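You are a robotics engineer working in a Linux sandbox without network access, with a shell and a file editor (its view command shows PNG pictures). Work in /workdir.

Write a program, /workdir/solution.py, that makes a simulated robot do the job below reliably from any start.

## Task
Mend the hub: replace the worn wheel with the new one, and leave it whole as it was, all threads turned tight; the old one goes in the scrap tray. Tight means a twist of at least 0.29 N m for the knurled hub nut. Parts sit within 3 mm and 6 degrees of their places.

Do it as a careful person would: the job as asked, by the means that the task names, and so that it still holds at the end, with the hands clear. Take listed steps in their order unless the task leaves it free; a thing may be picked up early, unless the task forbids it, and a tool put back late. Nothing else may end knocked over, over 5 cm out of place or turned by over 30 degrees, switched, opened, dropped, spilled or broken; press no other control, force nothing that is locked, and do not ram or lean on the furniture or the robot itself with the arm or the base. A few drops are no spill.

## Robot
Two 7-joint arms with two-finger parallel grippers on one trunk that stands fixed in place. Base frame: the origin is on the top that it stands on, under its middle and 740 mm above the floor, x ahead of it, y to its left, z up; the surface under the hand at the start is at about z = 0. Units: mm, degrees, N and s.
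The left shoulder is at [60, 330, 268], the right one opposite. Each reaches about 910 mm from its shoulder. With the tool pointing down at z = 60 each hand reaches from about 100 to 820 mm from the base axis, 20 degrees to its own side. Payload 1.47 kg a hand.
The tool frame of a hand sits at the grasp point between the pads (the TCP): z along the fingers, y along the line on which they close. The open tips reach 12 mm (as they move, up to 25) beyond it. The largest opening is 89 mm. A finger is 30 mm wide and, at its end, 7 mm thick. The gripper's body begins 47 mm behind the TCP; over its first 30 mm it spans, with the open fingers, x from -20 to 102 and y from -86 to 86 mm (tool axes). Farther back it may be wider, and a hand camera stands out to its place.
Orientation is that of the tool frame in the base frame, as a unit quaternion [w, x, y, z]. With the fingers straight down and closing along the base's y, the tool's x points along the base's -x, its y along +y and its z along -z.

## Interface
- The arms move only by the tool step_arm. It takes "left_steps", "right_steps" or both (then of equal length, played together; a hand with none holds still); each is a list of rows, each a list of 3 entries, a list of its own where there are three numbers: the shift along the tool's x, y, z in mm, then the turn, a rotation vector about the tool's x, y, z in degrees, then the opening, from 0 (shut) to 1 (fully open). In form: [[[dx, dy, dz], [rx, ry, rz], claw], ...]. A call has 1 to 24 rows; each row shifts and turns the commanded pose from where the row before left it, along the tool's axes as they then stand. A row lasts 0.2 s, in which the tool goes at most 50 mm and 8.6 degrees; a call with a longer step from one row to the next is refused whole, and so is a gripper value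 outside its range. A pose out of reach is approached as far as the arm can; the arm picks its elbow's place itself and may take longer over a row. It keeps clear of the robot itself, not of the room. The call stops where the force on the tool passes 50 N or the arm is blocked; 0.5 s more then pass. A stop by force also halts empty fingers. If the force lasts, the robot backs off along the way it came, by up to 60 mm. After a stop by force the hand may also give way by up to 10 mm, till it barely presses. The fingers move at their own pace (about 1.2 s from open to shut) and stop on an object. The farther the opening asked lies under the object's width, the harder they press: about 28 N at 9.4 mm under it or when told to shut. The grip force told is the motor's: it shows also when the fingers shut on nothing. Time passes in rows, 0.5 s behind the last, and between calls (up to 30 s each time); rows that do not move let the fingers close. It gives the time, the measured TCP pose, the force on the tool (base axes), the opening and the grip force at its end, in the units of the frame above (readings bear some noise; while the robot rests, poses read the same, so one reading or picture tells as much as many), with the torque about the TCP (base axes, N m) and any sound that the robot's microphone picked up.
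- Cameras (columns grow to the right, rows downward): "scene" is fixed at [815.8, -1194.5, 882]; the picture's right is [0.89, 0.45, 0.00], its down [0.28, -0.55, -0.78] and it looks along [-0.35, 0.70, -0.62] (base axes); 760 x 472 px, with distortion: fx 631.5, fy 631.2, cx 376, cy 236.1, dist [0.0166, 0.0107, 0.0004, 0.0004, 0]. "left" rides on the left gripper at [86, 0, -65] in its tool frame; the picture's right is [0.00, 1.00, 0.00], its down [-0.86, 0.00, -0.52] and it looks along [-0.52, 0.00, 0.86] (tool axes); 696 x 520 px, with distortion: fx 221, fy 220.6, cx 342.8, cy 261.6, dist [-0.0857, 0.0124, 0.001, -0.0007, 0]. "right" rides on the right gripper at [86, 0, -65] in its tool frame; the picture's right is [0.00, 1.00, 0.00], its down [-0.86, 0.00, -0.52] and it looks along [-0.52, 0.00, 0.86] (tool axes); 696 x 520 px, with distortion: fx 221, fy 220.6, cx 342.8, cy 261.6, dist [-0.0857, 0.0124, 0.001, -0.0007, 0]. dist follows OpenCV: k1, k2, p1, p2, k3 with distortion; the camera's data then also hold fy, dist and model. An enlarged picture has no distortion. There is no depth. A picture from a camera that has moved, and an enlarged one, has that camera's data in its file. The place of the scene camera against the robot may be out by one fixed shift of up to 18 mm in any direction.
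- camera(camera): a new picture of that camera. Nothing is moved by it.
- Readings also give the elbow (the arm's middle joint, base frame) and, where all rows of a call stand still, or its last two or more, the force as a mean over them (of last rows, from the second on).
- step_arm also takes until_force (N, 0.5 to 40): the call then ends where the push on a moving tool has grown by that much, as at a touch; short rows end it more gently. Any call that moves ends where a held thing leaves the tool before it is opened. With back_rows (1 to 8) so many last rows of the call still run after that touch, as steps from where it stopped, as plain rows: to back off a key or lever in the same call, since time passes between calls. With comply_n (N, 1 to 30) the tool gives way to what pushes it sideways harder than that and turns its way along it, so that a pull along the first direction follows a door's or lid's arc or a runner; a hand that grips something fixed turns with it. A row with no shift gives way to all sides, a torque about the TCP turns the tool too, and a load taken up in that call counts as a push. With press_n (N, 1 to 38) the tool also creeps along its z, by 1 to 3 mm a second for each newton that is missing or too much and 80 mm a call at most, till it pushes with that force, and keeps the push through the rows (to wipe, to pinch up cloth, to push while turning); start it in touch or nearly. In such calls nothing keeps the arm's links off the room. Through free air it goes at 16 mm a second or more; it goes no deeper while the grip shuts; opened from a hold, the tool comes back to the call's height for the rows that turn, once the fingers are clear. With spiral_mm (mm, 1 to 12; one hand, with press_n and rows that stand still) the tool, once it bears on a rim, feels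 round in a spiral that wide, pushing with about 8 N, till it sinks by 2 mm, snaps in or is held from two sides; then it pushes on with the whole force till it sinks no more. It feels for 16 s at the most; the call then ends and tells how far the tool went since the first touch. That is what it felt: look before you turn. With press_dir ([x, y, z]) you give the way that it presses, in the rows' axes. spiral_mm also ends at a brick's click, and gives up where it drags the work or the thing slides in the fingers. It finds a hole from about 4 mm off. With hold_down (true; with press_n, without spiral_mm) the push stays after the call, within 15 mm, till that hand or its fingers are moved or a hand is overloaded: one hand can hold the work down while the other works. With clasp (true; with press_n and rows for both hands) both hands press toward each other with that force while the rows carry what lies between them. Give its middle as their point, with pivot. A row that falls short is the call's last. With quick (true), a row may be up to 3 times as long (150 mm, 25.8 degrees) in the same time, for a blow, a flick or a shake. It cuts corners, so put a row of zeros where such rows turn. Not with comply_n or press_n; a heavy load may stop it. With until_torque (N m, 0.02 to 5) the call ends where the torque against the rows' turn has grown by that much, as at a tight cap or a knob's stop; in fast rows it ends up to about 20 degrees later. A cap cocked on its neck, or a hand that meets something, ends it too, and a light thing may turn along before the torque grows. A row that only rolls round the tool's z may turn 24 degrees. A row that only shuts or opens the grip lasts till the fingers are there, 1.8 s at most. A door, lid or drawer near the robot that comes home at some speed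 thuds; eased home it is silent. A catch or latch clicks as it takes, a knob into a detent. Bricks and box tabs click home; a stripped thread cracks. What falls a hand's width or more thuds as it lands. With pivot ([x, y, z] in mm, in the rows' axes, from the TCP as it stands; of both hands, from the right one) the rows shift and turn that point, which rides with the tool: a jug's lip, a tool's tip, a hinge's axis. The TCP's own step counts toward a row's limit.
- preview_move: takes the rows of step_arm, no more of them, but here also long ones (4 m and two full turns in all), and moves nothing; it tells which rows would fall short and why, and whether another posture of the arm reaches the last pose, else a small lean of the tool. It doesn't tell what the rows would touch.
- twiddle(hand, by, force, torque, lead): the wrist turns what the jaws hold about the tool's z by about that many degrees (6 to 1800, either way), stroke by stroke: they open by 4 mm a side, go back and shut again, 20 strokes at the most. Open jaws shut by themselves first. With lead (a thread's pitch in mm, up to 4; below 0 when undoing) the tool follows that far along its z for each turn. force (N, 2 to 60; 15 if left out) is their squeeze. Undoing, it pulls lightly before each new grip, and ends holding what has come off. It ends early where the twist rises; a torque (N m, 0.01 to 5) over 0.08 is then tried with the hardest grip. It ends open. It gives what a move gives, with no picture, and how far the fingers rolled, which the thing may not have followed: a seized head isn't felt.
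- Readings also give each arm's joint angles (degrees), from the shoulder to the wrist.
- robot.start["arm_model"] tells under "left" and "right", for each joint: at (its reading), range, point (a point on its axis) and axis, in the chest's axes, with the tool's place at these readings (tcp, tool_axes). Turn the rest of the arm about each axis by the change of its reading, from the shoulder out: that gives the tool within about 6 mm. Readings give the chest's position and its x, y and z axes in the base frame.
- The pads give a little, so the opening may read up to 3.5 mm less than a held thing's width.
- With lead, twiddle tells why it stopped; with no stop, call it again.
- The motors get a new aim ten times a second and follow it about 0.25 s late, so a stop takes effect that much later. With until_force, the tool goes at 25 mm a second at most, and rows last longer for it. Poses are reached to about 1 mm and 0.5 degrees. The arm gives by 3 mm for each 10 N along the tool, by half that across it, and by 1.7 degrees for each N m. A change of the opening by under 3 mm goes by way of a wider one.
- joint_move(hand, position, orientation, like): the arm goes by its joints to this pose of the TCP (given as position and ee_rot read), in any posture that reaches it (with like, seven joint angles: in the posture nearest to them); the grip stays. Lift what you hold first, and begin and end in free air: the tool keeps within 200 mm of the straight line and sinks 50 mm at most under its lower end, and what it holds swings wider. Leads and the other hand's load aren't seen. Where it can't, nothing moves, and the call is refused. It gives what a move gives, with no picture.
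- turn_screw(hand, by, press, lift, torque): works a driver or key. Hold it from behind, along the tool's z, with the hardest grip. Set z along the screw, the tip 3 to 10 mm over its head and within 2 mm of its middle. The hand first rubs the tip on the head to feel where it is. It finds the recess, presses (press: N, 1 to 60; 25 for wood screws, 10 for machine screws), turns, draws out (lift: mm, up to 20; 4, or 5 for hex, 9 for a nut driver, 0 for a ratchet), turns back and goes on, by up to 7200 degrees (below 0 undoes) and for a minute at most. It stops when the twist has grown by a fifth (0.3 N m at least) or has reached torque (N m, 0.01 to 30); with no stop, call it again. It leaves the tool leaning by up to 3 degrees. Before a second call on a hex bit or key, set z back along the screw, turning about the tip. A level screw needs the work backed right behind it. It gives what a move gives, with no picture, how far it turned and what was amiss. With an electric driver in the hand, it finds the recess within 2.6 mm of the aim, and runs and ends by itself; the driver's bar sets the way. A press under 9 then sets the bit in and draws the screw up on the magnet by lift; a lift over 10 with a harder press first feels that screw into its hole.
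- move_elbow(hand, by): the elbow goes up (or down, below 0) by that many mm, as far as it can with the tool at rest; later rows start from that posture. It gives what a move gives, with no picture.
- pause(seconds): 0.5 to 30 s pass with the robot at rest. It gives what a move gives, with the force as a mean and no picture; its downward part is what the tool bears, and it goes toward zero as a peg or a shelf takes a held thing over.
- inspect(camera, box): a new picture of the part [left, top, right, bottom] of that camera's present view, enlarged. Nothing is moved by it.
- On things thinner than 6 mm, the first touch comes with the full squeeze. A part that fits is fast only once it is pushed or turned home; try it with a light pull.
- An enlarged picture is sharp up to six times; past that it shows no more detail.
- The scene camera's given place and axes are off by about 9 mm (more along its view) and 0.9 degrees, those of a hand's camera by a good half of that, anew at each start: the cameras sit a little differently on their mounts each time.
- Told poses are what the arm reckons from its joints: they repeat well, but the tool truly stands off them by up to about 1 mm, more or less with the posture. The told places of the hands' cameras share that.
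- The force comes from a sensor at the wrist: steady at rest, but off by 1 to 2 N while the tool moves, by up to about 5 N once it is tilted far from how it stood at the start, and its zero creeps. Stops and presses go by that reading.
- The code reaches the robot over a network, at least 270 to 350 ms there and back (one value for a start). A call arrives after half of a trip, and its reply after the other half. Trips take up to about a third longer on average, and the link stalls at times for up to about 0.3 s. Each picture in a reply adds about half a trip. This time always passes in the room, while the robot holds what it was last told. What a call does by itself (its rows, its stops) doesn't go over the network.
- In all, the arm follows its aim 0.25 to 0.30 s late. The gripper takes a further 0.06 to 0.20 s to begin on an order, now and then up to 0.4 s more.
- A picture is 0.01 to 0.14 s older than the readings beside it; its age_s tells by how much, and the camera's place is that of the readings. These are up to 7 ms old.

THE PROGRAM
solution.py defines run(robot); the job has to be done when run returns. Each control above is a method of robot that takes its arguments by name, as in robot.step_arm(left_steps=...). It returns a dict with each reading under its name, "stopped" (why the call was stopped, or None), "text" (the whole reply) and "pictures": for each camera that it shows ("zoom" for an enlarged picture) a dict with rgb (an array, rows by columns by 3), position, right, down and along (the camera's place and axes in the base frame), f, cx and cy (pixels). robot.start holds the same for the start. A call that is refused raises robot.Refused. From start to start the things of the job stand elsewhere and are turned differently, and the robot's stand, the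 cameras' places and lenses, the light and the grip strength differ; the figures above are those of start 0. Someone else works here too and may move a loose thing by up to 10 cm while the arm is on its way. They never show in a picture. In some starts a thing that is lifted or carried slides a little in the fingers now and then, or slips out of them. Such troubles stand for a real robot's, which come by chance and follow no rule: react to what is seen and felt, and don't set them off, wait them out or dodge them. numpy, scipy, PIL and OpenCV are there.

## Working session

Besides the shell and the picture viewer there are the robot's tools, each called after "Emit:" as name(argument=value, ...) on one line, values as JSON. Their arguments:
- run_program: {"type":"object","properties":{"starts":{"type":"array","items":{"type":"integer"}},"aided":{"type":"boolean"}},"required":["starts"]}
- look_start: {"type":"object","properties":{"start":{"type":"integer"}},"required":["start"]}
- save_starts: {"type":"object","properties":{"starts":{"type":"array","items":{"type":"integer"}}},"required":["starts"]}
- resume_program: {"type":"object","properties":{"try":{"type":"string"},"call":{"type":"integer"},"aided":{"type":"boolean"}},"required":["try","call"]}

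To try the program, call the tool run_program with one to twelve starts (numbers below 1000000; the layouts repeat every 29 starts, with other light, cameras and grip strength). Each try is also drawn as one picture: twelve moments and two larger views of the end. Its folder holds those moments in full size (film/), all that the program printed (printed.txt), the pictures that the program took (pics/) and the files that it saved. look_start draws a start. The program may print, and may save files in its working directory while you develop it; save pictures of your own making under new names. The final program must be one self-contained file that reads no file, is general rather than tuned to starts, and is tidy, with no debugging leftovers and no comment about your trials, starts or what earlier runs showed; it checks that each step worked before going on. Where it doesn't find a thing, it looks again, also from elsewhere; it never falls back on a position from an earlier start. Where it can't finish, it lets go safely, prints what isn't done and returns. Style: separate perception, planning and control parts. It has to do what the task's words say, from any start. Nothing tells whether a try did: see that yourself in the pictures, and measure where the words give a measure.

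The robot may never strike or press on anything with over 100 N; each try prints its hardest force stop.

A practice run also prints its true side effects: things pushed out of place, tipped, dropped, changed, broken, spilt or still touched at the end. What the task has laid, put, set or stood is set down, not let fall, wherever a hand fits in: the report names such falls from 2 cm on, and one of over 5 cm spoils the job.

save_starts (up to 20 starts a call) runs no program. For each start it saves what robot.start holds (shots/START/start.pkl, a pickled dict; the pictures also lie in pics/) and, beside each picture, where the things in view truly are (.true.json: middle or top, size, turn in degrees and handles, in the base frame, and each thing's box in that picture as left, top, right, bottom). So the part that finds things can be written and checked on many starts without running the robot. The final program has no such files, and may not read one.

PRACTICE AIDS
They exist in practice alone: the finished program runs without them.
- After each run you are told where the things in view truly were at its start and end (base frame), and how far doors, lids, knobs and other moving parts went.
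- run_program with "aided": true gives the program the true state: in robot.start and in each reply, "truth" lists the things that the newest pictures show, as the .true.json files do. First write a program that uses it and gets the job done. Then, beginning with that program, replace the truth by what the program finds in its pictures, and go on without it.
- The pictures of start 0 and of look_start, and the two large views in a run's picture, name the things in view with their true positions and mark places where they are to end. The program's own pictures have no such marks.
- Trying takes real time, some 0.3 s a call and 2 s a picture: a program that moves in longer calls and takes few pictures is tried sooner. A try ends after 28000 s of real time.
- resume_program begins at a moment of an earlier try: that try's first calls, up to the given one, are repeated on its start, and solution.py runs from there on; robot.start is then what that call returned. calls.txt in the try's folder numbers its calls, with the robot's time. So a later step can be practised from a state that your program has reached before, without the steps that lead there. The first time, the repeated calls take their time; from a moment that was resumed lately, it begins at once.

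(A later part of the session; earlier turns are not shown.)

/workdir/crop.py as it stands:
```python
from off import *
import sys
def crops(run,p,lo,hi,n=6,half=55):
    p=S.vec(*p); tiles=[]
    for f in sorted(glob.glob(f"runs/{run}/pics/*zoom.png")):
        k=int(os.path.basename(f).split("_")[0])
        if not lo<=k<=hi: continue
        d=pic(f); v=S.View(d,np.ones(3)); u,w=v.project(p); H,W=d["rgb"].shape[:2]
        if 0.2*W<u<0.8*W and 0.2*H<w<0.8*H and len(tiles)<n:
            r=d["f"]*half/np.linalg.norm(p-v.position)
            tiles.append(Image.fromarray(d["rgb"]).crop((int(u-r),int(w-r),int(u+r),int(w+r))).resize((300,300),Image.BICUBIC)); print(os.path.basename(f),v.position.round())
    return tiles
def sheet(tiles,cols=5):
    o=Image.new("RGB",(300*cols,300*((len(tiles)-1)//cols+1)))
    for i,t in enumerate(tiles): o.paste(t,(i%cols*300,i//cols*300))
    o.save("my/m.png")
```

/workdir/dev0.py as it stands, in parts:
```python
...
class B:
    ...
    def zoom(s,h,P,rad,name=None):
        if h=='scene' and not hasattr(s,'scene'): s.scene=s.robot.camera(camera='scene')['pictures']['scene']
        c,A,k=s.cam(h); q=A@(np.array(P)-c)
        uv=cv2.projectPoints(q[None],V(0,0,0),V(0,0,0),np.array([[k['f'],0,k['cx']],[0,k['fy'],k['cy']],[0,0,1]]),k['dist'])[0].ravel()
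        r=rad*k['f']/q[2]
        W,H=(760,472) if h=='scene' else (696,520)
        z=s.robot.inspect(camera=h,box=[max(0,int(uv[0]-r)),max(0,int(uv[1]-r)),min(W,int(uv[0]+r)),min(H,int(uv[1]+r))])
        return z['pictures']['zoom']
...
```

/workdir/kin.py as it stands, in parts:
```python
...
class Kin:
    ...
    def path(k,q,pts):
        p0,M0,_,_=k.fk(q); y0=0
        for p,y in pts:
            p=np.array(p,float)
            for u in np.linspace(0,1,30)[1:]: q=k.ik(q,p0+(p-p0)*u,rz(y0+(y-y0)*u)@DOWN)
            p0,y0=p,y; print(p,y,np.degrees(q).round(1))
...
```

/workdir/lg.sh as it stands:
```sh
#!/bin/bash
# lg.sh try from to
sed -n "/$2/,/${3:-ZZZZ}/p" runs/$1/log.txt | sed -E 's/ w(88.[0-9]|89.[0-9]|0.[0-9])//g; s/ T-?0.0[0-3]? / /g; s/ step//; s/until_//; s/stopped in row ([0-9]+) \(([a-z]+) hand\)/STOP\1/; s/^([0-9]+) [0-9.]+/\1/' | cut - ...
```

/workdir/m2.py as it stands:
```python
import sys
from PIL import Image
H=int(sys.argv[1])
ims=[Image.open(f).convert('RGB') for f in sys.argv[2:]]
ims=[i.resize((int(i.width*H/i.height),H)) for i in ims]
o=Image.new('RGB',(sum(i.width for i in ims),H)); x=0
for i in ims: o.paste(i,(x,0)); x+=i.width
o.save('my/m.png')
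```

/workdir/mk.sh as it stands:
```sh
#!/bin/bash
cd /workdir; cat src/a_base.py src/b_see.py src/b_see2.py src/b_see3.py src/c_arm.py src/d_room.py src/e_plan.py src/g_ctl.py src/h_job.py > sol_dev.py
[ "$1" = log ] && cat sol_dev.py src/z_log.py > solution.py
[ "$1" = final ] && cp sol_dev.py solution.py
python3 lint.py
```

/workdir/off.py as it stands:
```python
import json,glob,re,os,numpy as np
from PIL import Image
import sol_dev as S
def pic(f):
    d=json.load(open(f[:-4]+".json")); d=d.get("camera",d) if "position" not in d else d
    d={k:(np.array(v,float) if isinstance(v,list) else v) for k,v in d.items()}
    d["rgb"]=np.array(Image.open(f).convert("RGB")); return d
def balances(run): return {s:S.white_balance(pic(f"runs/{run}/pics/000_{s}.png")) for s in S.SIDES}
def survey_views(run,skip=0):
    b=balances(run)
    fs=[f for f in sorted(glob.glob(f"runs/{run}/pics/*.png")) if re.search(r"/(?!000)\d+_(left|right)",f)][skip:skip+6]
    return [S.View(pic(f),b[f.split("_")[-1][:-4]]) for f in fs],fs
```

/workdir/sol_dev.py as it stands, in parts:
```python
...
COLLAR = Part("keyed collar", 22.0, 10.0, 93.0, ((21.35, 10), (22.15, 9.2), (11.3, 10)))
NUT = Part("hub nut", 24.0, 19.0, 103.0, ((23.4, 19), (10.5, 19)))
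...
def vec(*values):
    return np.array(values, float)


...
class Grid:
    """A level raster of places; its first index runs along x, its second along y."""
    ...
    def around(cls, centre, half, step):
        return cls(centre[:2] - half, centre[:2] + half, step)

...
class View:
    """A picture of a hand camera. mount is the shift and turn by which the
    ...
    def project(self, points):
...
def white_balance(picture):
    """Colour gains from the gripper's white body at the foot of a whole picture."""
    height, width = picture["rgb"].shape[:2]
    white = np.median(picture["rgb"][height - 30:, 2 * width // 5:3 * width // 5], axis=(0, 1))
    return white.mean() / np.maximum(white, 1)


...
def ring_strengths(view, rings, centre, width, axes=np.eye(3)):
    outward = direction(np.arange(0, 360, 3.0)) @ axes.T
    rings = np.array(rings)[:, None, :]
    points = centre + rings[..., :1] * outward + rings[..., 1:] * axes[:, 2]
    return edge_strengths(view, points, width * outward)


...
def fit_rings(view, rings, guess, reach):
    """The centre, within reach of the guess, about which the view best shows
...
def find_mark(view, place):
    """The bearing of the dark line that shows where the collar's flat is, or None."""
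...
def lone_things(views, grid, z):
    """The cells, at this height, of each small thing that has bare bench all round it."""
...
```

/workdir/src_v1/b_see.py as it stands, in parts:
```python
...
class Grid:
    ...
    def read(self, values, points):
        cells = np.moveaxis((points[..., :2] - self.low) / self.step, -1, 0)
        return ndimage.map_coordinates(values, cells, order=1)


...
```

```bash
cd /workdir && sed -n 1,330p src/h_job.py
```

```text
# =============================================================================
# The job
# =============================================================================

class Job:
    """The steps of the wheel change. Each begins by looking, so each can be tried again."""

    LOOKOUTS = {"left": vec(270, -20, 430), "right": vec(330, -400, 430)}
    WAITING = {"left": pose(vec(270, 40, 400), -50), "right": pose(vec(300, -500, 400), -35)}
    TURNED_AWAY = pose(vec(-210, -720, 420), -125)  # the helper, its shoulder out of the way
    ATTEMPTS = 8
    TWIST_AIM, TWIST_ENOUGH = 0.47, 0.38    # both leave a margin over the 0.29 asked for

    def __init__(self, robot):
        self.hands, self.room = Hands(robot), Room()
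        self.planner = Planner(self.room, self.hands)
        self.cameras = {side: Camera(robot, side, self.hands) for side in SIDES}
        self.hub_by = {}            # the hub's axis as each arm reckons it
        self.sighting_error = {}    # of each small part when it is seen in the fingers
        self.flat = None            # the bearing of the spindle's flat
        self.headings = {}          # of the hand as it parked each small part
        self.holder = WORKER        # the hand that last took hold of a small part
        self.span = None            # that part's width between the fingers
        self.carried = None         # that part, once it has been lifted
        self.nut_twist = 0.0        # what the nut withstood when it was last tightened
        self.failures = 0           # of the present step

    # ---- getting about ------------------------------------------------------

    def travel(self, side, target=None, joints=None):
        """Bring an empty hand to a pose or a posture: straight if near, else by the joints."""
        self.hands.start_afresh(side)
        if joints is None:
            gap = np.abs(self.hands.pose(side) - target)
            if gap[:3].max() < 60 and gap[3:].max() < 20:
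                if gap.max() > 1:
                    self.hands.move(side, target, settle=1)
                return
            joints = self.hands.arms[side].upright(target[None])[0][0]
        for posture in self.planner.route(side, joints):
            self.hands.swing(side, posture)

    def stand_by(self, side, turned_away=False):
        waiting = self.TURNED_AWAY if turned_away else self.WAITING[side]
        if np.abs(self.hands.pose(side) - waiting).max() > 10:
            self.travel(side, waiting)

    def make_room_for(self, side, place):
        """Take the other arm out of the way of this hand's work at the place."""
        by_helper = level_distance(place, self.hands.arms[HELPER].shoulder) < 220
        self.stand_by(HELPER if side == WORKER else WORKER, side == WORKER and by_helper)

    def easy_heading(self, side, place):
        return bearing(place - self.hands.arms[side].shoulder)

    # ---- looking ------------------------------------------------------------

    def look_round(self):
        """See the bench from both hands, and bring the room up to date."""
        views = []
        for side in SIDES:
            for heading in (-170, -90, 0):
                self.travel(side, pose(self.LOOKOUTS[side], heading))
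                views.append(self.cameras[side].whole())
        room = self.room
        room.bench = bare_bench(views)
        room.wall = find_wall(room.bench)
        room.leaflet = find_leaflet(room.bench, room.wall)
        room.tray = find_tray(views)
        if room.tray is None:
            raise Trouble("the scrap tray isn't to be seen")
        return views

    def survey(self):
        if self.room.bench is None:
            for side in SIDES:
                self.hands.move(side, raised_to(self.hands.aims[side], self.LOOKOUTS[side][2]))
        views = self.look_round()
        self.room.forget_work()
        found, possible = {}, self.planner.both_reach(WORK_AREA.points(0.0))
        for wheel, z in ((WORN_WHEEL, WORN_WHEEL.seat), (NEW_WHEEL, REST_SEAT)):
            found[wheel] = likely_places(views, wheel, WORK_AREA, [(z, possible)], 3)
            if not found[wheel]:
                raise Trouble(f"the {wheel.name} isn't to be seen")
        self.room.rest = self.room.parts[NEW_WHEEL] = found[NEW_WHEEL][0]
        self.set_hub(found[WORN_WHEEL][self.failures // 2 % len(found[WORN_WHEEL])])
        for side in (HELPER, WORKER):
            self.calibrate(side)

    def set_hub(self, place):
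        self.room.hub = at_height(place, 0.0)
        for part in (WORN_WHEEL, *SMALL_PARTS):
            self.room.parts[part] = self.room.seat_of(part)

    def calibrate(self, side):
        """Learn the camera's mount and the hub's place by seeing its wheel from four sides."""
        camera, seat = self.cameras[side], self.room.seat_of(WORN_WHEEL)
        camera.mount = np.zeros(6)
        views, sightings = [], []
        self.make_room_for(side, seat)
        for angle, z, aside in ((135, 200, 30), (45, 310, 60), (-45, 200, 60), (-135, 310, 30)):
            self.travel(side, self.planner.best_pose(
                side, at_height(seat, z), self.easy_heading(side, seat) + angle, aside))
            views.append(camera.close_up(seat, WORN_WHEEL.radius + 22))
            sighting, share = fit_rings(views[-1], WHEEL_RINGS[:1], seat, 25)
            if share < 0.5:
                raise Trouble("the hub isn't where it seemed to be")
            sightings.append(sighting)
        mount, self.hub_by[side], misfit = fit_mount(views, sightings, WORN_WHEEL.seat)
        if misfit > 3:
            raise Trouble("the views of the hub don't agree")
        camera.mount = mount
        self.set_hub(self.hub_by[side])

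    def sight(self, side, part, guess, reach=15):
        """Where the hand's camera now sees the part, near the guess; and the view."""
        view = self.cameras[side].close_up(guess + part.height * UP, part.radius + reach)
        place, share = fit_rings(view, part.rings, guess, reach)
        if (share < (0.35 if part in WHEELS else 0.55) or abs(place[2] - guess[2]) > 9
                or not has_colour_of(view, part, place)):
            raise Trouble(f"the {part.name} isn't seen where it should be")
        return place, view

    def check_still_there(self, side, part):
        place, _ = self.sight(side, part, self.room.parts[part])
        if level_distance(place, self.room.parts[part]) > 6:
            raise Trouble(f"the {part.name} has been moved")

    def look_at(self, part, guess):
        """Go over the guess and sight the part there. A camera tells distance
        least well, so the guess's height is kept if the part seems to lie at it."""
        side, wheel = self.planner.hand_for(part, guess), part in WHEELS
        above = at_height(guess, max(OVER_ALL, guess[2] + (140 if wheel else 70)))
        heading = self.headings.pop(part, self.easy_heading(side, guess) + 40 * self.failures)
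        self.make_room_for(side, guess)
        aside = 45 if wheel else -50 * self.planner.is_cramped(part, guess)
        self.travel(side, self.planner.best_pose(side, above, heading, aside))
        place, view = self.sight(side, part, guess)
        if -4.5 < place[2] - guess[2] < 2.5:
            ray = place + part.height * UP - view.position
            place = place + ray * (guess[2] - place[2]) / ray[2]
        if not wheel:
            self.room.facing[part] = -UP if is_face_down(view, part, place) else UP
        return place

    def look_at_standing(self, part, guess):
        """Bring a camera straight over the guess, and see the part stand there on its rim."""
        side = self.planner.hand_for(part, guess)
        self.make_room_for(side, guess)
        self.travel(side, self.planner.best_pose(
            side, at_height(guess, OVER_ALL), self.easy_heading(side, guess), CAMERA_ASIDE))
        view = self.cameras[side].close_up(guess + part.radius * UP, 60)
        place, facing = find_standing(view, part, guess)
        self.room.facing[part] = -facing if facing @ self.room.facing[part] < 0 else facing
        return place

    def wider_views(self, side, place):
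        """Sets of views to search in: from well above the place, then of the whole bench."""
        views = []
        for angle in (-60, 60):
            with suppress(Trouble):
                self.travel(side, self.planner.best_pose(
                    side, at_height(place, 250), self.easy_heading(side, place) + angle, 70))
            views.append(self.cameras[side].whole())
        yield views
        yield self.look_round()

    def search(self, part):
        """How and where to look for the part: where it was last, then wherever it seems to be."""
        room, last = self.room, self.room.parts[part]
        yield self.look_at if room.facing.get(part, UP)[2] else self.look_at_standing, last
        grid = Grid.around(last, 450, 2)
        for views in self.wider_views(self.planner.hand_for(part, last), last):
            for guess in likely_places(views, part, grid, room.floors(part, grid), 4):
                yield self.look_at, guess
            for cells in lone_things(views, grid, part.radius) if part in SMALL_PARTS else ():
                guess = at_height(cells.mean(0), 0.0)
                if room.gaps(guess, (part,)) > 5:
                    yield self.look_at_standing, guess

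    def locate(self, part):
        """Find the part, and leave a hand above it."""
        for look, guess in self.search(part):
            with suppress(Trouble):
                self.room.parts[part] = look(part, guess)
                return self.room.parts[part]
        raise Trouble(f"the {part.name} isn't to be found")

    def locate_tray(self):
        """Go over the tray, following it if it has been moved, and see exactly how it stands."""
        side = HELPER
        self.stand_by(WORKER)
        for _ in range(3):
            last = self.room.tray.place
            self.travel(side, self.planner.best_pose(
                side, at_height(last, 290), self.easy_heading(side, last), 40))
            view = self.cameras[side].whole()
            tray = find_tray([view])
            if tray is None:
                self.look_round()
                continue
            self.room.tray = fit_tray(view, tray)
            if level_distance(tray.place, last) < 25:
                return
        raise Trouble("the scrap tray isn't to be found")

    # ---- the small parts ----------------------------------------------------

    def grip(self, part, squeeze=20.0):
        """Shut the fingers to this much under the part's span, and make sure of it."""
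        self.hands.open_to(self.holder, self.span - squeeze)
        self.check_grip(part)

    def check_grip(self, part):
        if not -4.5 < self.hands.width(self.holder) - self.span < 2.5:
            self.carried = None
            raise Trouble(f"the {part.name} isn't in the fingers")

    def release(self):
        self.hands.open_to(self.holder, self.span + 14)
        self.carried = None

    def rise(self, side):
        """Lift an empty hand straight up, clear of everything, and open it."""
        self.hands.start_afresh(side)
        here = self.hands.aims[side]
        if here[2] < OVER_ALL - 2:
            self.hands.move(side, raised_to(here, OVER_ALL))
        if self.hands.claws[side] < 1:
            self.hands.open_to(side, FULL_OPENING)

    def lower(self, side, target, force=4.0):
        """Go down to the pose, slowly at the last; how far above it a touch ended that."""
        near = shifted(target, 8 * UP)
        touched = self.hands.aims[side][2] > near[2] + 3 and self.hands.move(
            side, near, stride=5, until_force=10)
        if not touched:
            self.hands.move(side, target, stride=1.5, until_force=force)
        return self.hands.position(side)[2] - target[2]

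    def hover(self, part, height, heading=None, **options):
        """Bring a hand just over the part; its pose for a grip at this height over the bench
        or whatever else the part lies on."""
        room = self.room
        place = room.seat_of(part) if room.is_seated(part) else room.parts[part]
        side = self.holder = self.planner.hand_for(part, place)
        self.make_room_for(side, place)
        target = self.planner.best_pose(
            side, place + height * UP, self.hands.pose(side)[3] if heading is None else heading,
            without=room.stack_at(place), **options)
        self.travel(side, raised_to(target, OVER_ALL))
        self.hands.claws[side] = (2 * part.radius + 18) / FULL_OPENING
        self.hands.move(side, shifted(target, (part.height + 8) * UP), stride=25, settle=1)
        return target

    def close_on(self, part, target, by_faces=False):
        if self.hands.move(self.holder, target, stride=4, until_force=8):
            raise Trouble(f"the fingers met something at the {part.name}")
        self.span = part.height if by_faces else 2 * part.radius
        self.grip(part)

    def rearrange(self, part):
        """With a tilted hand, take up a part that has tumbled or is hard to get at, and leave
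        it in the open. Where the grip allows, a nod gives a tumbled part a quarter turn on
        the way: from its face on to its rim, or from its rim on to its underside."""
        facing = self.room.facing[part]
        if facing[2]:
            target = self.hover(part, grip_height(part) + 4, nod=23)
        else:
            target = self.hover(part, part.radius + 13, bearing(facing), nod=23, step=90)
        in_hand = facing @ tool_axes(target)
        self.close_on(part, target, by_faces=abs(in_hand[1]) > 0.5)
        self.lift(part)
        if facing[2] > 0:
            down = self.park(part, target[2], nod=23)
        elif facing[2] < 0:
            down = self.park(part, part.radius + 2, nod=-63)
        elif in_hand[0] > 0.5:
            down = self.park(part, 30, nod=-35)
        else:
            down = self.park(part, target[2], nod=23, regrip=bearing(facing) - target[3])
        facing = tool_axes(down) @ in_hand
        self.room.facing[part] = UP if facing[2] > 0.5 else direction(bearing(facing))

    def take_hold(self, part):
        """Find a small part, lay it right if need be, and grip it round its rim."""
        for _ in range(5):
            place = self.locate(part)
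            if self.room.facing[part][2] > 0 and not self.planner.is_cramped(part, place):
                target = self.hover(part, grip_height(part))
                self.check_still_there(self.holder, part)
                self.close_on(part, target)
                return
            self.rearrange(part)
        raise Trouble(f"the {part.name} won't lie right")

    def offset_in_hand(self, part):
        """Where the held part's underside is seen to be in the tool frame, and the view."""
        side = self.holder
        place, view = self.sight(side, part, self.hands.position(side) - grip_height(part) * UP, 10)
        return (place - self.hands.position(side)) @ self.hands.axes(side), place, view

    def learn_seat(self, part):
        """With the part gripped on the spindle, note how it looks from the hand."""
        side = self.holder
        offset, place, view = self.offset_in_hand(part)
        true_offset = (self.room.seat_of(part) - self.hands.position(side)) @ self.hands.axes(side)
        self.sighting_error[part] = offset - true_offset
        if part is COLLAR:
            self.flat = find_mark(view, place)
            if self.flat is None:
                raise Trouble("the collar's mark isn't to be seen")

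    def lift(self, part):
        side = self.holder
        here = self.hands.aims[side]
        clear = raised_to(here, SPINDLE_TOP + grip_height(part) + 14)
        self.carried = part
        self.hands.move(side, clear, stride=5 if level_distance(here, self.room.hub) < 15 else 15)
        self.check_grip(part)

    def pick_up(self, part):
        self.take_hold(part)
        if part not in self.sighting_error:
            self.learn_seat(part)
        heading = self.hands.aims[self.holder][3]
        on_thread = part is NUT and level_distance(self.room.parts[NUT], self.room.hub) < 5
        if on_thread:
```

```bash
cd /workdir && sed -n 331,600p src/h_job.py
```

```text
            self.unscrew()
        self.lift(part)
        if on_thread:
            self.roll_to(heading)

    def park(self, part, z=None, **options):
        """Set the held part down on a free piece of the bench; the hand's pose as it did."""
        side = self.holder
        *way, down = self.planner.parking_way(side, part, z or grip_height(part), **options)
        self.hands.move(side, *way, shifted(down, 18 * UP), stride=25)
        self.room.parts[part], self.headings[part] = at_height(down, 0.0), down[3]
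        self.check_grip(part)
        if self.lower(side, shifted(down, -2 * UP)) > 15:
            raise Trouble(f"something lies where the {part.name} was to go")
        self.release()
        self.rise(side)
        return down

    def take_off(self, part):
        self.pick_up(part)
        self.park(part)

    def aim_at_spindle(self, part):
        """Bring the held part over the spindle; the hand's pose for it on its seat."""
        side, hands = self.holder, self.hands
        over = self.planner.best_pose(side, at_height(self.room.hub, hands.aims[side][2]),
                                      self.easy_heading(side, self.room.hub))
        clear, way = self.planner.carrying_way(side, part, over)
        if clear < 0:
            raise Trouble(f"no clear way for the {part.name}")
        for _ in range(3):
            hands.move(side, *way, stride=25, settle=1)
            self.check_grip(part)
            offset, place, view = self.offset_in_hand(part)
            offset -= self.sighting_error[part]
            tilt = fit_tilt(view, part.rings, place, hands.axes(side)[:, 1])
            if abs(tilt) > 5 or abs(offset[0]) > 8:
                raise Trouble(f"the {part.name} has slid askew in the fingers")
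            hands.start_afresh(side)
            heading = hands.aims[side][3]
            if part is COLLAR:
                mark = find_mark(view, place)
                if mark is None:
                    raise Trouble("the collar's mark isn't to be seen")
                heading += wrapped(self.flat - mark)
            seated = hands.arms[side].unwound(pose(self.room.seat_of(part), heading))
            seated = shifted(seated, -tool_axes(seated) @ offset)
            way = [raised_to(seated, over[2])]
            if np.abs(way[0] - hands.aims[side]).max() < 3:
                return seated
        raise Trouble(f"the {part.name} won't stay still in the fingers")

    def slide_on(self, part, seated):
        """Take the held part down the spindle, giving way to it sideways, as far as
        its seat or its thread. Where it catches on the top, try beside that."""
        side, hands = self.holder, self.hands
        above = shifted(seated, (SPINDLE_TOP + 3 - part.seat) * UP)
        resting = shifted(seated, THREAD_LENGTH * UP * (part is NUT))
        for aside in tries_round(1.7, rings=1):
            hands.move(side, shifted(above, aside), stride=4, settle=2)
            hands.start_afresh(side)
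            hands.move(side, shifted(above, aside), settle=1)
            hands.move(side, shifted(resting, aside - 1.5 * UP), stride=1.5,
                       comply_n=1, until_force=12)
            self.check_grip(part)
            if hands.position(side)[2] - resting[2] < 2:
                return
            hands.move(side, raised_to(hands.aims[side], above[2]), stride=3, comply_n=1)
        raise Trouble(f"the {part.name} doesn't go on to the spindle")

    def put_on(self, part):
        self.pick_up(part)
        if self.holder != WORKER:
            self.park(part)
            self.pick_up(part)
        seated = self.aim_at_spindle(part)
        self.room.parts[part] = self.room.seat_of(part)
        self.slide_on(part, seated)
        self.release()
        if part is NUT:
            self.screw_on()
        self.rise(self.holder)
        self.check_seated(part)

    def check_seated(self, part):
        self.locate(part)
        if not self.room.is_seated(part):
            raise Trouble(f"the {part.name} isn't on its seat")

    # ---- the thread ---------------------------------------------------------

    def roll_to(self, heading, on_thread=False, turning=23.5, **options):
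        """Roll the working hand over the hub, rising and sinking with the thread if asked."""
        here = self.hands.aims[self.holder]
        lead = on_thread * PITCH * (heading - here[3]) / 360
        return self.hands.move(self.holder, pose(at_height(self.room.hub, here[2] + lead), heading),
                               turning=turning, **options)

    def regrip_nut(self, heading, squeeze=20.0):
        self.release()
        self.roll_to(heading, settle=1)
        self.grip(NUT, squeeze)

    def nut_is_caught(self):
        """Whether the thread keeps the hand from rising at a light pull."""
        side, hands = self.holder, self.hands
        here, before = hands.aims[side], hands.position(side)[2]
        hands.move(side, shifted(here, 5 * UP), stride=2, settle=2)
        caught = hands.position(side)[2] - before < 2.2
        if caught:
            hands.move(side, here)
        return caught

    def unscrew(self):
        low, high = self.planner.stroke(self.holder)
        for _ in range(int(8 * 360 / max(high - low, 90))):
            self.regrip_nut(low)
            self.roll_to(high, on_thread=True)
            if not self.nut_is_caught():
                return
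        raise Trouble("the nut doesn't come off")

    def screw_on(self):
        """Run the nut down with an easy grip till it is snug, then tighten it."""
        low, high = self.planner.stroke(self.holder)
        for _ in range(3 + int(6 * 360 / max(high - low, 90))):
            self.regrip_nut(high, squeeze=6.0)
            snug = self.roll_to(low, on_thread=True, until_torque=0.2)
            if snug and self.tighten(min((low + high) / 2 + 30, high)):
                return
        raise Trouble("the nut doesn't come tight")

    def tighten(self, heading):
        """Turn the nut on in short steps; whether it is tight. The fingers bear unevenly on
        the knurl, but never with more twist than the nut withstands: the highest reading counts."""
        self.regrip_nut(heading)
        self.nut_twist = 0.0
        for step in range(1, 26):
            self.roll_to(heading - 2.0 * step, on_thread=True, settle=2)
            self.nut_twist = max(self.nut_twist, self.hands.twist(self.holder))
            if self.nut_twist > self.TWIST_AIM:
                break
        self.release()
        return self.nut_twist > self.TWIST_ENOUGH

    # ---- the wheels ---------------------------------------------------------

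    def join_hands(self, clasp, end):
        """Bring both hands to one end of the way; whether the robot agrees to all of it."""
        try:
            self.part_hands()
            for side in SIDES:
                self.travel(side, joints=clasp.joints[side][end])
        except Trouble:
            return False
        pairs = [clasp_poses(station, -3.0) for station in clasp.stations]
        return self.hands.both_can_reach(pairs[end:]) and self.hands.both_can_reach(pairs[end::-1])

    def part_hands(self):
        with suppress(Trouble):
            self.stand_by(HELPER)
        for side in SIDES:
            self.stand_by(side)
            self.rise(side)

    def carry_wheel(self, wheel, play):
        """Take the wheel between both hands to where it belongs, which has this much play.
        The hands meet and part at the hub's end of the way, where there is most room."""
        end = 1 if wheel is WORN_WHEEL else -2
        for clasp in self.planner.clasps(wheel)[:6]:
            if self.join_hands(clasp, end):
                break
        else:
            raise Trouble(f"the hands find no way with the {wheel.name}")
        start, *way, goal = clasp.stations
        if start[4]:
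            self.hands.open_to("left", 0)
        hold = Hold(self.hands, way, clasp.stations[end])
        try:
            hold.go(*hold.way_to(start), stride=20)
            self.check_still_there(HELPER, wheel)
            hold.transfer(start, goal, play)
        finally:
            ends = [at[:3] for at in (goal, start) if level_distance(at, hold.station) < 25]
            self.room.parts[wheel] = ends[0] if ends else at_height(hold.station, 0.0)
            hold.release()
            hold.go(*hold.way_to(clasp.stations[end]), stride=20)
            self.part_hands()

    def wheel_is_scrapped(self):
        along, across, z = self.room.tray.local(self.locate(WORN_WHEEL))
        return max(abs(along), abs(across)) < 40 and z < TRAY_FLOOR + 5

    def scrap_wheel(self):
        self.locate_tray()
        if self.failures and self.wheel_is_scrapped():
            return
        self.carry_wheel(WORN_WHEEL, play=5.0)
        if not self.wheel_is_scrapped():
            raise Trouble("the worn wheel doesn't lie in the tray")

    def fit_wheel(self):
        self.locate(NEW_WHEEL)
        self.carry_wheel(NEW_WHEEL, play=1.5)
        self.check_seated(NEW_WHEEL)

    # ---- the whole ----------------------------------------------------------

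    def let_go(self):
        """After trouble: set down what is carried, and get both hands open and clear."""
        for side in SIDES:
            self.hands.start_afresh(side)
        if self.carried is not None:
            with suppress(Trouble):
                self.lift(self.carried)
                self.park(self.carried)
        if self.carried is not None:
            with suppress(Trouble):
                self.lower(self.holder, raised_to(self.hands.aims[self.holder], 20))
        self.carried = None
        for side in SIDES:
            with suppress(Trouble):
                if 20 < self.hands.width(side) < 80:
                    self.hands.open_to(side, self.hands.width(side) + 12)
                self.rise(side)

    def attempt(self, step):
        """Try a step till it works; whether it did."""
        for self.failures in range(self.ATTEMPTS):
            try:
                step()
                return True
            except Trouble as trouble:
                print(f"Trouble: {trouble}.")
                self.let_go()
        return False

    def steps(self):
        return [("look over the bench", self.survey),
                *((f"take off the {part.name}", partial(self.take_off, part))
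                  for part in SMALL_PARTS),
                ("put the worn wheel in the scrap tray", self.scrap_wheel),
                ("fit the new wheel", self.fit_wheel),
                *((f"refit the {part.name}", partial(self.put_on, part))
                  for part in SMALL_PARTS[::-1]),
                ("take the hands away", self.part_hands)]


def run(robot):
    job = Job(robot)
    steps = job.steps()
    while steps and job.attempt(steps[0][1]):
        del steps[0]
    if steps:
        print("Not done:", "; ".join(name for name, _ in steps))
    else:
        print(f"The wheel is changed, and the nut is tight at {job.nut_twist:.2f} N m.")
```

```bash
cd /workdir && ./mk.sh && ls runs | tail -12 && ls runs/040_start48/pics | tail -50 | tr '\n' ' ' && python3 -c "
from crop import *
t=crops('040_start48',(202,-100,15),560,700,n=5,half=40)
t+=crops('040_start48',(87,-98,25),550,700,n=5,half=50)
sheet(t)"
```

```text
unused local is_face_down {'part', 'place', 'view'}
032_start51
032_start52
032_start53
032_start54
033_start48
034_start48
035_start48
036_start48
037_start48
038_start48
039_start48
040_start48
785_zoom.json 785_zoom.png 787_zoom.json 787_zoom.png 789_left.json 789_left.png 792_left.json 792_left.png 794_zoom.json 794_zoom.png 797_zoom.json 797_zoom.png 801_zoom.json 801_zoom.png 805_zoom.json 805_zoom.png 807_zoom.json 807_zoom.png 810_zoom.json 810_zoom.png 812_left.json 812_left.png 814_left.json 814_left.png 816_left.json 816_left.png 818_right.json 818_right.png 820_right.json 820_right.png 823_right.json 823_right.png 826_zoom.json 826_zoom.png 829_zoom.json 829_zoom.png 832_zoom.json 832_zoom.png 835_zoom.json 835_zoom.png 838_zoom.json 838_zoom.png 840_zoom.json 840_zoom.png 842_zoom.json 842_zoom.png 844_zoom.json 844_zoom.png 847_zoom.json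 847_zoom.png 567_zoom.png [ 113. -112.  236.]
581_zoom.png [ 195. -101.  236.]
599_zoom.png [ 238. -182.  235.]
616_zoom.png [ 208. -109.  236.]
625_zoom.png [ 272. -142.  236.]
559_zoom.png [102. -95. 236.]
579_zoom.png [ 86. -99. 236.]
614_zoom.png [  80. -100.  236.]
618_zoom.png [102. -95. 236.]
636_zoom.png [ 87. -99. 236.]
```

View /workdir/my/m.png

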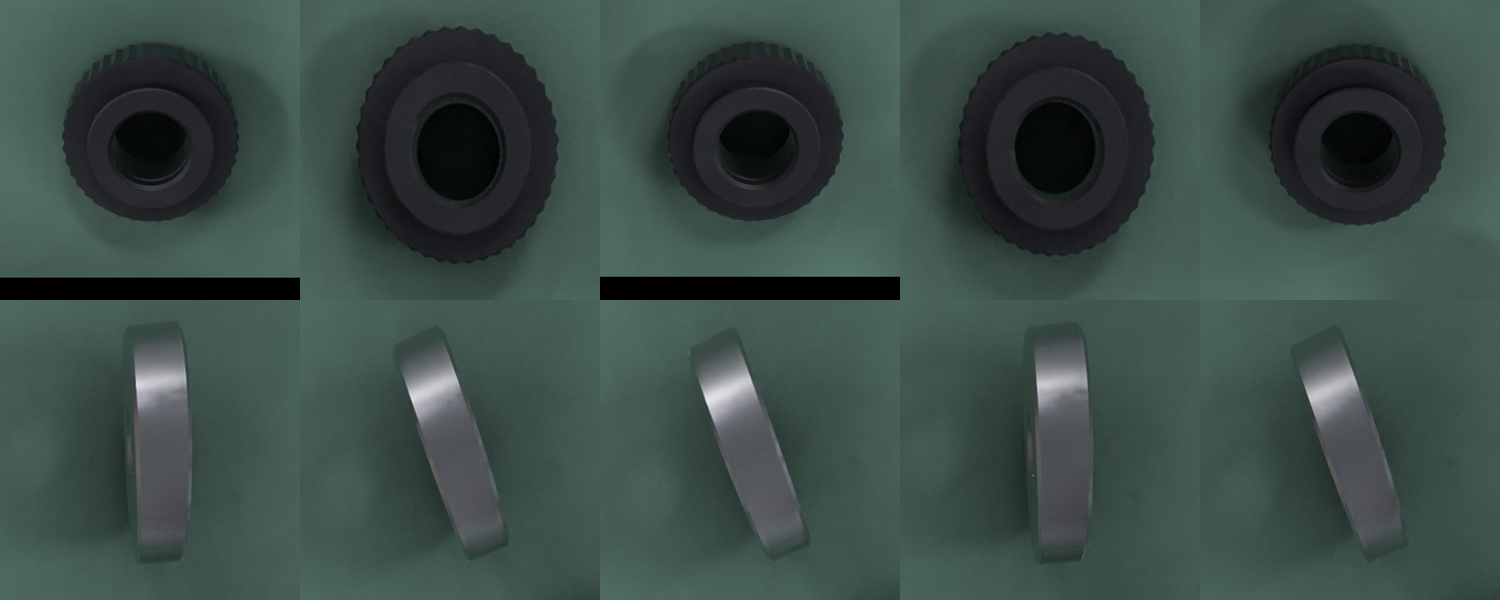

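```bash
cd /workdir && cat > t_fd.py <<'E'
from off import *
import sys
np.set_printoptions(precision=1,suppress=True,linewidth=200)
def views(run,p,lo,hi,n=8):
    p=S.vec(*p); out=[]
    b=S.white_balance(pic(sorted(glob.glob(f"runs/{run}/pics/*_left.png"))[0]))
    for f in sorted(glob.glob(f"runs/{run}/pics/*zoom.png")):
        k=int(os.path.basename(f).split("_")[0])
        if not lo<=k<=hi or len(out)>=n: continue
        d=pic(f); v=S.View(d,b); u,w=v.project(p); H,W=d["rgb"].shape[:2]
        if 0.3*W<u<0.7*W and 0.3*H<w<0.7*H: out.append((k,v))
    return out
if __name__=="__main__":
  DOWN=((23.4,14),(16,19),(10.5,19))
  def test(run,p,lo,hi,n=8):
    for k,v in views(run,(*p[:2],p[2]+15),lo,hi,n):
        g=S.vec(*p); o=[]
        for r in (S.NUT.rings,DOWN):
            c,sh=S.fit_rings(v,r,g,15); o+= [c,round(sh,2),(S.ring_strengths(v,r,c,0.5).mean(1)*100).round()]
        c=o[3]
        print(k,v.position,*o); print("    prof19",(S.ring_strengths(v,[(r,19) for r in np.arange(8,20,.5)],c,0.4).mean(1)*100).round().astype(int))
  test('040_start48',(202,-100,-5),560,700)
  print(open('runs/032_start50/log.txt').read().count('locate hub nut'), [l for l in open('runs/032_start50/log.txt') if 'locate hub nut' in l])
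  for k,v in views('040_start48',(87,-98,25),550,700,4):
      for cells in S.lone_things([v],S.Grid.around(S.vec(87,-98,0),60,0.5),29):
        m=cells.mean(0); ax=np.linalg.svd(cells-m,full_matrices=False)[2]; a,c=ax@(cells-m).T; print(k,m,np.ptp(a),np.ptp(c))
E
python3 t_fd.py
```

```text
567 [ 113.3 -112.3  235.7] [204.  -99.8 -12.3] 0.9 [60. 68.] [ 200.2 -100.2   -1. ] 0.93 [64. 46. 74.]
    prof19 [35 47 43 67 70 71 46 32 29 15 12 11 11 12 18 28 44 58 44 37 26 24 21 20]
581 [ 194.6 -100.8  235.9] [ 201.  -100.4  -12. ] 1.0 [69. 69.] [ 200.7 -100.1   -3.6] 1.0 [74. 50. 55.]
    prof19 [26 42 71 81 64 52 51 50 17  9 10 10  9 11 10 13 45 56 50 22 26 25 25 25]
599 [ 238.4 -182.2  235.3] [199.8 -98.9 -12.5] 0.92 [64. 64.] [ 201.4 -102.4   -1.3] 0.89 [63. 45. 73.]
    prof19 [30 44 46 64 65 71 45 29 28 17 11 10 11 11 18 30 44 53 46 33 28 24 23 21]
616 [ 208.2 -109.1  235.6] [ 200.5 -100.    -9.9] 1.0 [73. 68.] [ 200.7 -100.1   -3.7] 1.0 [74. 49. 59.]
    prof19 [34 49 61 63 67 54 52 50 17 10 10 10 10 10 10 13 45 56 50 19 24 26 26 24]
625 [ 271.6 -141.9  235.8] [ 199.2 -100.6  -12.1] 0.99 [71. 59.] [ 201.9 -102.3   -1.8] 0.95 [66. 45. 73.]
    prof19 [28 36 45 62 64 70 45 32 27 14 12 11 11 11 15 29 41 55 48 38 27 25 25 22]
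638 [ 194.5 -100.6  236. ] [ 201.1 -100.1  -11.3] 1.0 [70. 69.] [ 200.4 -100.5    1.2] 0.87 [48. 61. 67.]
    prof19 [31 51 71 71 63 64 50 25 13 10  9  9 10  9 11 23 57 50 33 21 25 24 23 23]
657 [ 284.7 -144.1  235.9] [ 199.  -100.8  -12.3] 0.99 [70. 59.] [ 202.4 -102.7   -1.1] 0.94 [64. 47. 75.]
    prof19 [34 45 40 65 69 72 45 31 27 13 11 11 11 11 16 29 44 56 41 38 28 25 23 22]
673 [ 207.7 -110.6  235.8] [ 200.6 -100.2   -9.6] 1.0 [74. 67.] [ 200.7 -100.3   -3.7] 1.0 [74. 46. 61.]
    prof19 [38 51 59 60 67 57 52 52 19 10 11 10 10 11 10 13 41 54 52 19 25 26 25 24]Traceback (most recent call last):
  File "/workdir/t_fd.py", line 23, in <module>
    print(open('runs/032_start50/log.txt').read().count('locate hub nut'), [l for l in open('runs/032_start50/log.txt') if 'locate hub nut' in l])
          ~~~~^^^^^^^^^^^^^^^^^^^^^^^^^^^^
FileNotFoundError: [Errno 2] No such file or directory: 'runs/032_start50/log.txt'
```

```bash
cd /workdir && cat > t_fd2.py <<'E'
from t_fd import *
from multiprocessing import Pool
DOWN=((23.4,14),(16.4,19),(10.5,19))
def job(a):
    run,n,name,p=a
    f=f"runs/{run}/pics/{n:03d}_zoom.png"
    if not os.path.exists(f): return None
    v=S.View(pic(f),balances(run)["left"]); g=S.vec(*p)
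    if name=="hub nut":
        c,sh=S.fit_rings(v,DOWN,g,15); b,pl=S.ring_strengths(v,((16.4,19),(13.5,19)),c,0.4).mean(1)
        c2,sh2=S.fit_rings(v,S.NUT.rings,g,15); b2,pl2=S.ring_strengths(v,((16.4,19),(13.5,19)),c2,0.4).mean(1)
        return (name,run,n,round(b-pl,2),round(b2-pl2,2),round(pl,2),p[2])
    c,sh=S.fit_rings(v,S.COLLAR.rings,g,15)
    return (name,run,n,S.find_mark(v,c),p[2])
jobs=[]
for lf in sorted(glob.glob("runs/0[23]*/log.txt")):
    run=lf.split("/")[1]
    if int(run[:3])>32 or not os.path.exists(f"runs/{run}/pics/000_left.png"): continue
    n=0
    for l in open(lf):
        m=re.match(r"(\d+) ",l)
        if m: n=int(m[1])
        m=re.match(r"\s+-> locate (hub nut|keyed collar) \[(.*)\]",l)
        if m: jobs.append((run,n+1,m[1],[float(x) for x in m[2].split()]))
print(len(jobs))
R=[r for r in Pool(6).map(job,jobs) if r]
N=[r for r in R if r[0]=="hub nut"]; print(len(N)); print(sorted(N,key=lambda r:-r[3])[:4]); print(sorted(N,key=lambda r:-r[4])[:3]); print(sorted(N,key=lambda r:-r[5])[:3])
C=[r for r in R if r[0]!="hub nut"]; print(len(C),[r for r in C if r[3] is None])
for k,v in views('040_start48',(87,-98,25),550,700,4):
      for cells in S.lone_things([v],S.Grid.around(S.vec(87,-98,0),60,0.5),29):
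        m=cells.mean(0); ax=np.linalg.svd(cells-m,full_matrices=False)[2]; a,c=ax@(cells-m).T; print(k,m,np.ptp(a),np.ptp(c))
E
nproc; time python3 t_fd2.py; grep -i flange runs/040_start48/*.txt | tail -3; ls runs/040_start48
```

```text
2
123
4
[('hub nut', '026_start28', 320, np.float32(0.21), np.float32(0.1), np.float32(0.16), 103.0), ('hub nut', '026_start42', 307, np.float32(0.11), np.float32(-0.03), np.float32(0.26), 103.0), ('hub nut', '026_start41', 35, np.float32(0.01), np.float32(0.01), np.float32(0.09), 103.0), ('hub nut', '025_start28', 285, np.float32(0.0), np.float32(0.0), np.float32(0.0), -2.5)]
[('hub nut', '026_start28', 320, np.float32(0.21), np.float32(0.1), np.float32(0.16), 103.0), ('hub nut', '026_start41', 35, np.float32(0.01), np.float32(0.01), np.float32(0.09), 103.0), ('hub nut', '025_start28', 285, np.float32(0.0), np.float32(0.0), np.float32(0.0), -2.5)]
[('hub nut', '026_start42', 307, np.float32(0.11), np.float32(-0.03), np.float32(0.26), 103.0), ('hub nut', '026_start28', 320, np.float32(0.21), np.float32(0.1), np.float32(0.16), 103.0), ('hub nut', '026_start41', 35, np.float32(0.01), np.float32(0.01), np.float32(0.09), 103.0)]
1 [('keyed collar', '025_start14', 241, None, 93.0)]
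559 [ 84.3 -98.2] 48.39030687891125 15.87552239525431
579 [ 85.8 -97.4] 49.04051661612005 16.082662665645078
614 [ 86.7 -97. ] 49.15457076504705 16.185889935971346
618 [ 83.9 -98.1] 48.442536587218285 15.918058570907501
runs/040_start48/printed.txt:Trouble: the outer flange isn't to be found.
runs/040_start48/printed.txt:Trouble: the outer flange isn't to be found.
runs/040_start48/printed.txt:Trouble: the outer flange isn't to be found.
calls.txt
film
film.png
joints.txt
log.txt
pics
printed.txt
solution.py
state108.pkl
state177.pkl
state233.pkl
state287.pkl
state32.pkl
state341.pkl
state395.pkl
state57.pkl
state70.pkl
real	0m1.795s
user	0m2.500s
sys	0m0.237s
```

```bash
cd /workdir && ls runs/028_*/pics | head -40 | tr '\n' ' '; grep -n -B4 "locate hub nut" runs/026_start28/log.txt | cut -c1-100 | head -30; sed -n 25,34p runs/026_start28/calls.txt | cut -c1-100
```

```text
33-  -> fit_mount  (array([-0.1,  1.8, -0. ,  0.3, -0.1,  0. ]), array([ 307.2, -202.4,   66. ]), 0.
34-== take_off hub nut
35-33 72.5 join l[306.6 -202.1 172.1] h-65.0 F[0.1 -0.1 -0.1] T-0.01 w88.8 
36-  -> fit_rings  [ 307.4 -202.7  103.1] 0.97
37:  -> locate hub nut [ 307.4 -202.7  103. ]
--
384-  -> locate keyed collar [ 306.8 -202.4   93. ]
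385-== put_on hub nut
386-276 582.5 join l[417.7 -135.7 171.7] h25.3 F[-0.4 0.3 -0.3] T-0.01 w88.8 
387-  -> fit_rings  [ 416.4 -138.1   -2.7] 1.00
388:  -> locate hub nut [ 417.4 -137.7    0. ]
--
443-317 674.9 step l[305.7 -201.3 171.1] h-48.2 F[-0.2 0.6 -0.1] T0.0 w61.6 
444-318 676.6 step l[305.9 -201.6 171.4] h-48.2 F[-0.1 0.6 0.2] T0.01 w88.8 
445-319 678.4 step l[308. -203.3 173. ] h-65.3 F[0. 0.5 0.1] T0.0 w88.8 
446-  -> fit_rings  [ 307.6 -202.5  103.2] 1.00
447:  -> locate hub nut [ 307.6 -202.4  103. ]
25 55.9 s joint_move
26 56.2 s inspect
27 59.5 s joint_move
28 60.0 s inspect
29 63.7 s joint_move
30 64.1 s inspect
31 67.7 s joint_move
32 68.0 s inspect
33 72.5 s joint_move
34 72.9 s inspectls: cannot access 'runs/028_*/pics': No such file or directory
```

```bash
cd /workdir && ls runs/026_start28/pics | grep png| head -40 | tr '\n' ' '; for d in runs/0[23]*; do echo -n "$(basename $d):$(ls $d/pics 2>/dev/null| wc -l) "; done; df -h . | tail -1
```

```text
000_left.png 000_right.png 000_scene.png 004_left.png 007_left.png 009_left.png 012_right.png 014_right.png 017_right.png 021_zoom.png 024_zoom.png 026_zoom.png 029_zoom.png 033_zoom.png 035_zoom.png 038_zoom.png 040_zoom.png 043_zoom.png 045_zoom.png 049_zoom.png 100_zoom.png 103_zoom.png 106_zoom.png 117_zoom.png 119_zoom.png 122_zoom.png 134_right.png 143_zoom.png 188_zoom.png 191_zoom.png 200_zoom.png 250_zoom.png 252_zoom.png 254_zoom.png 265_zoom.png 268_zoom.png 274_zoom.png 283_zoom.png 285_zoom.png 289_zoom.png 020_start12:76 020_start13:76 020_start20:80 020_start27:76 020_start6:76 020_start7:80 021_start20:6 022_start20:16 023_start1:76 023_start10:76 023_start11:76 023_start2:76 023_start3:78 023_start4:76 023_start5:76 023_start6:76 023_start8:82 023_start9:86 024_start14:52 024_start15:76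 024_start16:92 024_start17:76 024_start18:76 024_start19:76 024_start21:76 024_start22:110 024_start23:76 024_start24:76 024_start25:76 024_start26:88 025_start0:84 025_start14:78 025_start20:78 025_start22:76 025_start26:76 025_start28:98 025_start30:76 025_start31:78 026_start28:104 026_start32:88 026_start33:88 026_start34:96 026_start35:92 026_start36:94 026_start37:88 026_start38:92 026_start39:88 026_start41:98 026_start42:98 027_start32:0 028_start32:0 029_start39:0 030_start32:0 031_start39:0 032_start43:88 032_start44:88 032_start45:118 032_start46:88 032_start47:108 032_start48:274 032_start49:94 032_start50:88 032_start51:102 032_start52:88 032_start53:88 032_start54:88 033_start48:46 034_start48:30 035_start48:30 036_start48:30 037_start48:0 038_start48:30 039_start48:32 /dev/vda        252G  4.2G   78G   6% /
```

```bash
cd /workdir && python3 - <<'E'
s=open('t_fd2.py').read()
s=s.replace('''    f=f"runs/{run}/pics/{n:03d}_zoom.png"
    if not os.path.exists(f): return None''','''    ins=[int(l.split()[0]) for l in open(f"runs/{run}/calls.txt") if l.strip().endswith("inspect")]
    fs=sorted(glob.glob(f"runs/{run}/pics/*zoom.png"),key=lambda f:int(os.path.basename(f).split("_")[0]))
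    if n not in ins or len(fs)!=len(ins): return None
    f=fs[ins.index(n)]''').replace("Pool(6)","Pool(2)")
s=s[:s.index("for k,v in views('040")]
open('t_fd2.py','w').write(s)
E
time python3 t_fd2.py | sed 's/np.float32//g'
```

```text
123
62
[('hub nut', '025_start28', 280, (0.34), (0.02), (0.08), 10.0), ('hub nut', '025_start28', 282, (0.33), (0.19), (0.16), 2.1), ('hub nut', '025_start28', 285, (0.2), (0.18), (0.08), -2.5), ('hub nut', '025_start28', 278, (0.14), (0.01), (0.18), 10.0)]
[('hub nut', '025_start28', 282, (0.33), (0.19), (0.16), 2.1), ('hub nut', '025_start28', 285, (0.2), (0.18), (0.08), -2.5), ('hub nut', '025_start20', 281, (-0.09), (0.02), (0.3), 103.0)]
[('hub nut', '026_start39', 34, (-0.1), (0.01), (0.33), 103.0), ('hub nut', '026_start39', 279, (-0.1), (0.01), (0.33), 103.0), ('hub nut', '025_start20', 34, (-0.1), (0.01), (0.3), 103.0)]
61 []
real	0m18.455s
user	0m33.101s
sys	0m0.270s
```

```bash
cd /workdir && python3 - <<'E'
from off import *
run='025_start28'
ins=[int(l.split()[0]) for l in open(f"runs/{run}/calls.txt") if l.strip().endswith("inspect")]
fs=sorted(glob.glob(f"runs/{run}/pics/*zoom.png"),key=lambda f:int(os.path.basename(f).split("_")[0]))
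os.system("python3 m2.py 260 "+" ".join(fs[ins.index(n)] for n in (278,280,282,285)))
E
./lg.sh 025_start28 '^27[0-9] ' '^286' 110 | head -30
```

```text
270 l[437.9 -135.5 171.7] h11.5 F[-0.2 0.5 0.2] 
== put_on hub nut
271 join l[437.5 -136.4 171.5] h-11.0 F[-0.5 0.4 -0.3] 
  -> fit_rings  [ 436.8 -150.8    7.6] 0.10
273 join l[463. -70.9 249.9] h-110.9 F[-0.4 0.5 0.2] 
275 join l[368.7 -147.6 250. ] h9.1 F[-0.3 0.6 -0.1] 
  -> likely_places hub nut [array([507.7, -46.4,  17. ]), array([511.7, -40.4,   0. ]), array([ 447.7, -194.4,
277 join l[507.5 -46.5 171.5] h-105.0 F[-0.4 0.6 0. ] 
  -> fit_rings  [506.5 -40.4  10. ] 0.83
  -> locate hub nut [506.5 -40.4  10. ]
  !! put_on hub nut no room for the left hand there
== let_go 
== put_on hub nut
279 l[507. -40.6 172.6] h-125.0 F[0.1 0.2 0.4] 
  -> fit_rings  [511.  -43.5  10.4] 0.82
  -> locate hub nut [511.1 -43.4  10. ]
  !! put_on hub nut no room for the left hand there
== let_go 
== put_on hub nut
281 l[510.8 -43. 171.9] h-129.4 F[-0.5 0.4 0.1] 
  -> fit_rings  [513.9 -40.1   2.1] 0.89
  -> locate hub nut [513.9 -40.1   2.1]
283 join l[269.7 40.2 400.2] h-49.8 F[-0.1 0.3 -0.1] 
  !! put_on hub nut no room for the right hand there
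== let_go 
== put_on hub nut
284 join r[514.1 -40.1 171.8] h-122.2 F[-0.5 -0.2 0.9] 
  -> fit_rings  [513.5 -38.4  -2.5] 0.67
  -> locate hub nut [513.5 -38.4  -2.5]
  !! put_on hub nut no room for the right hand there
```

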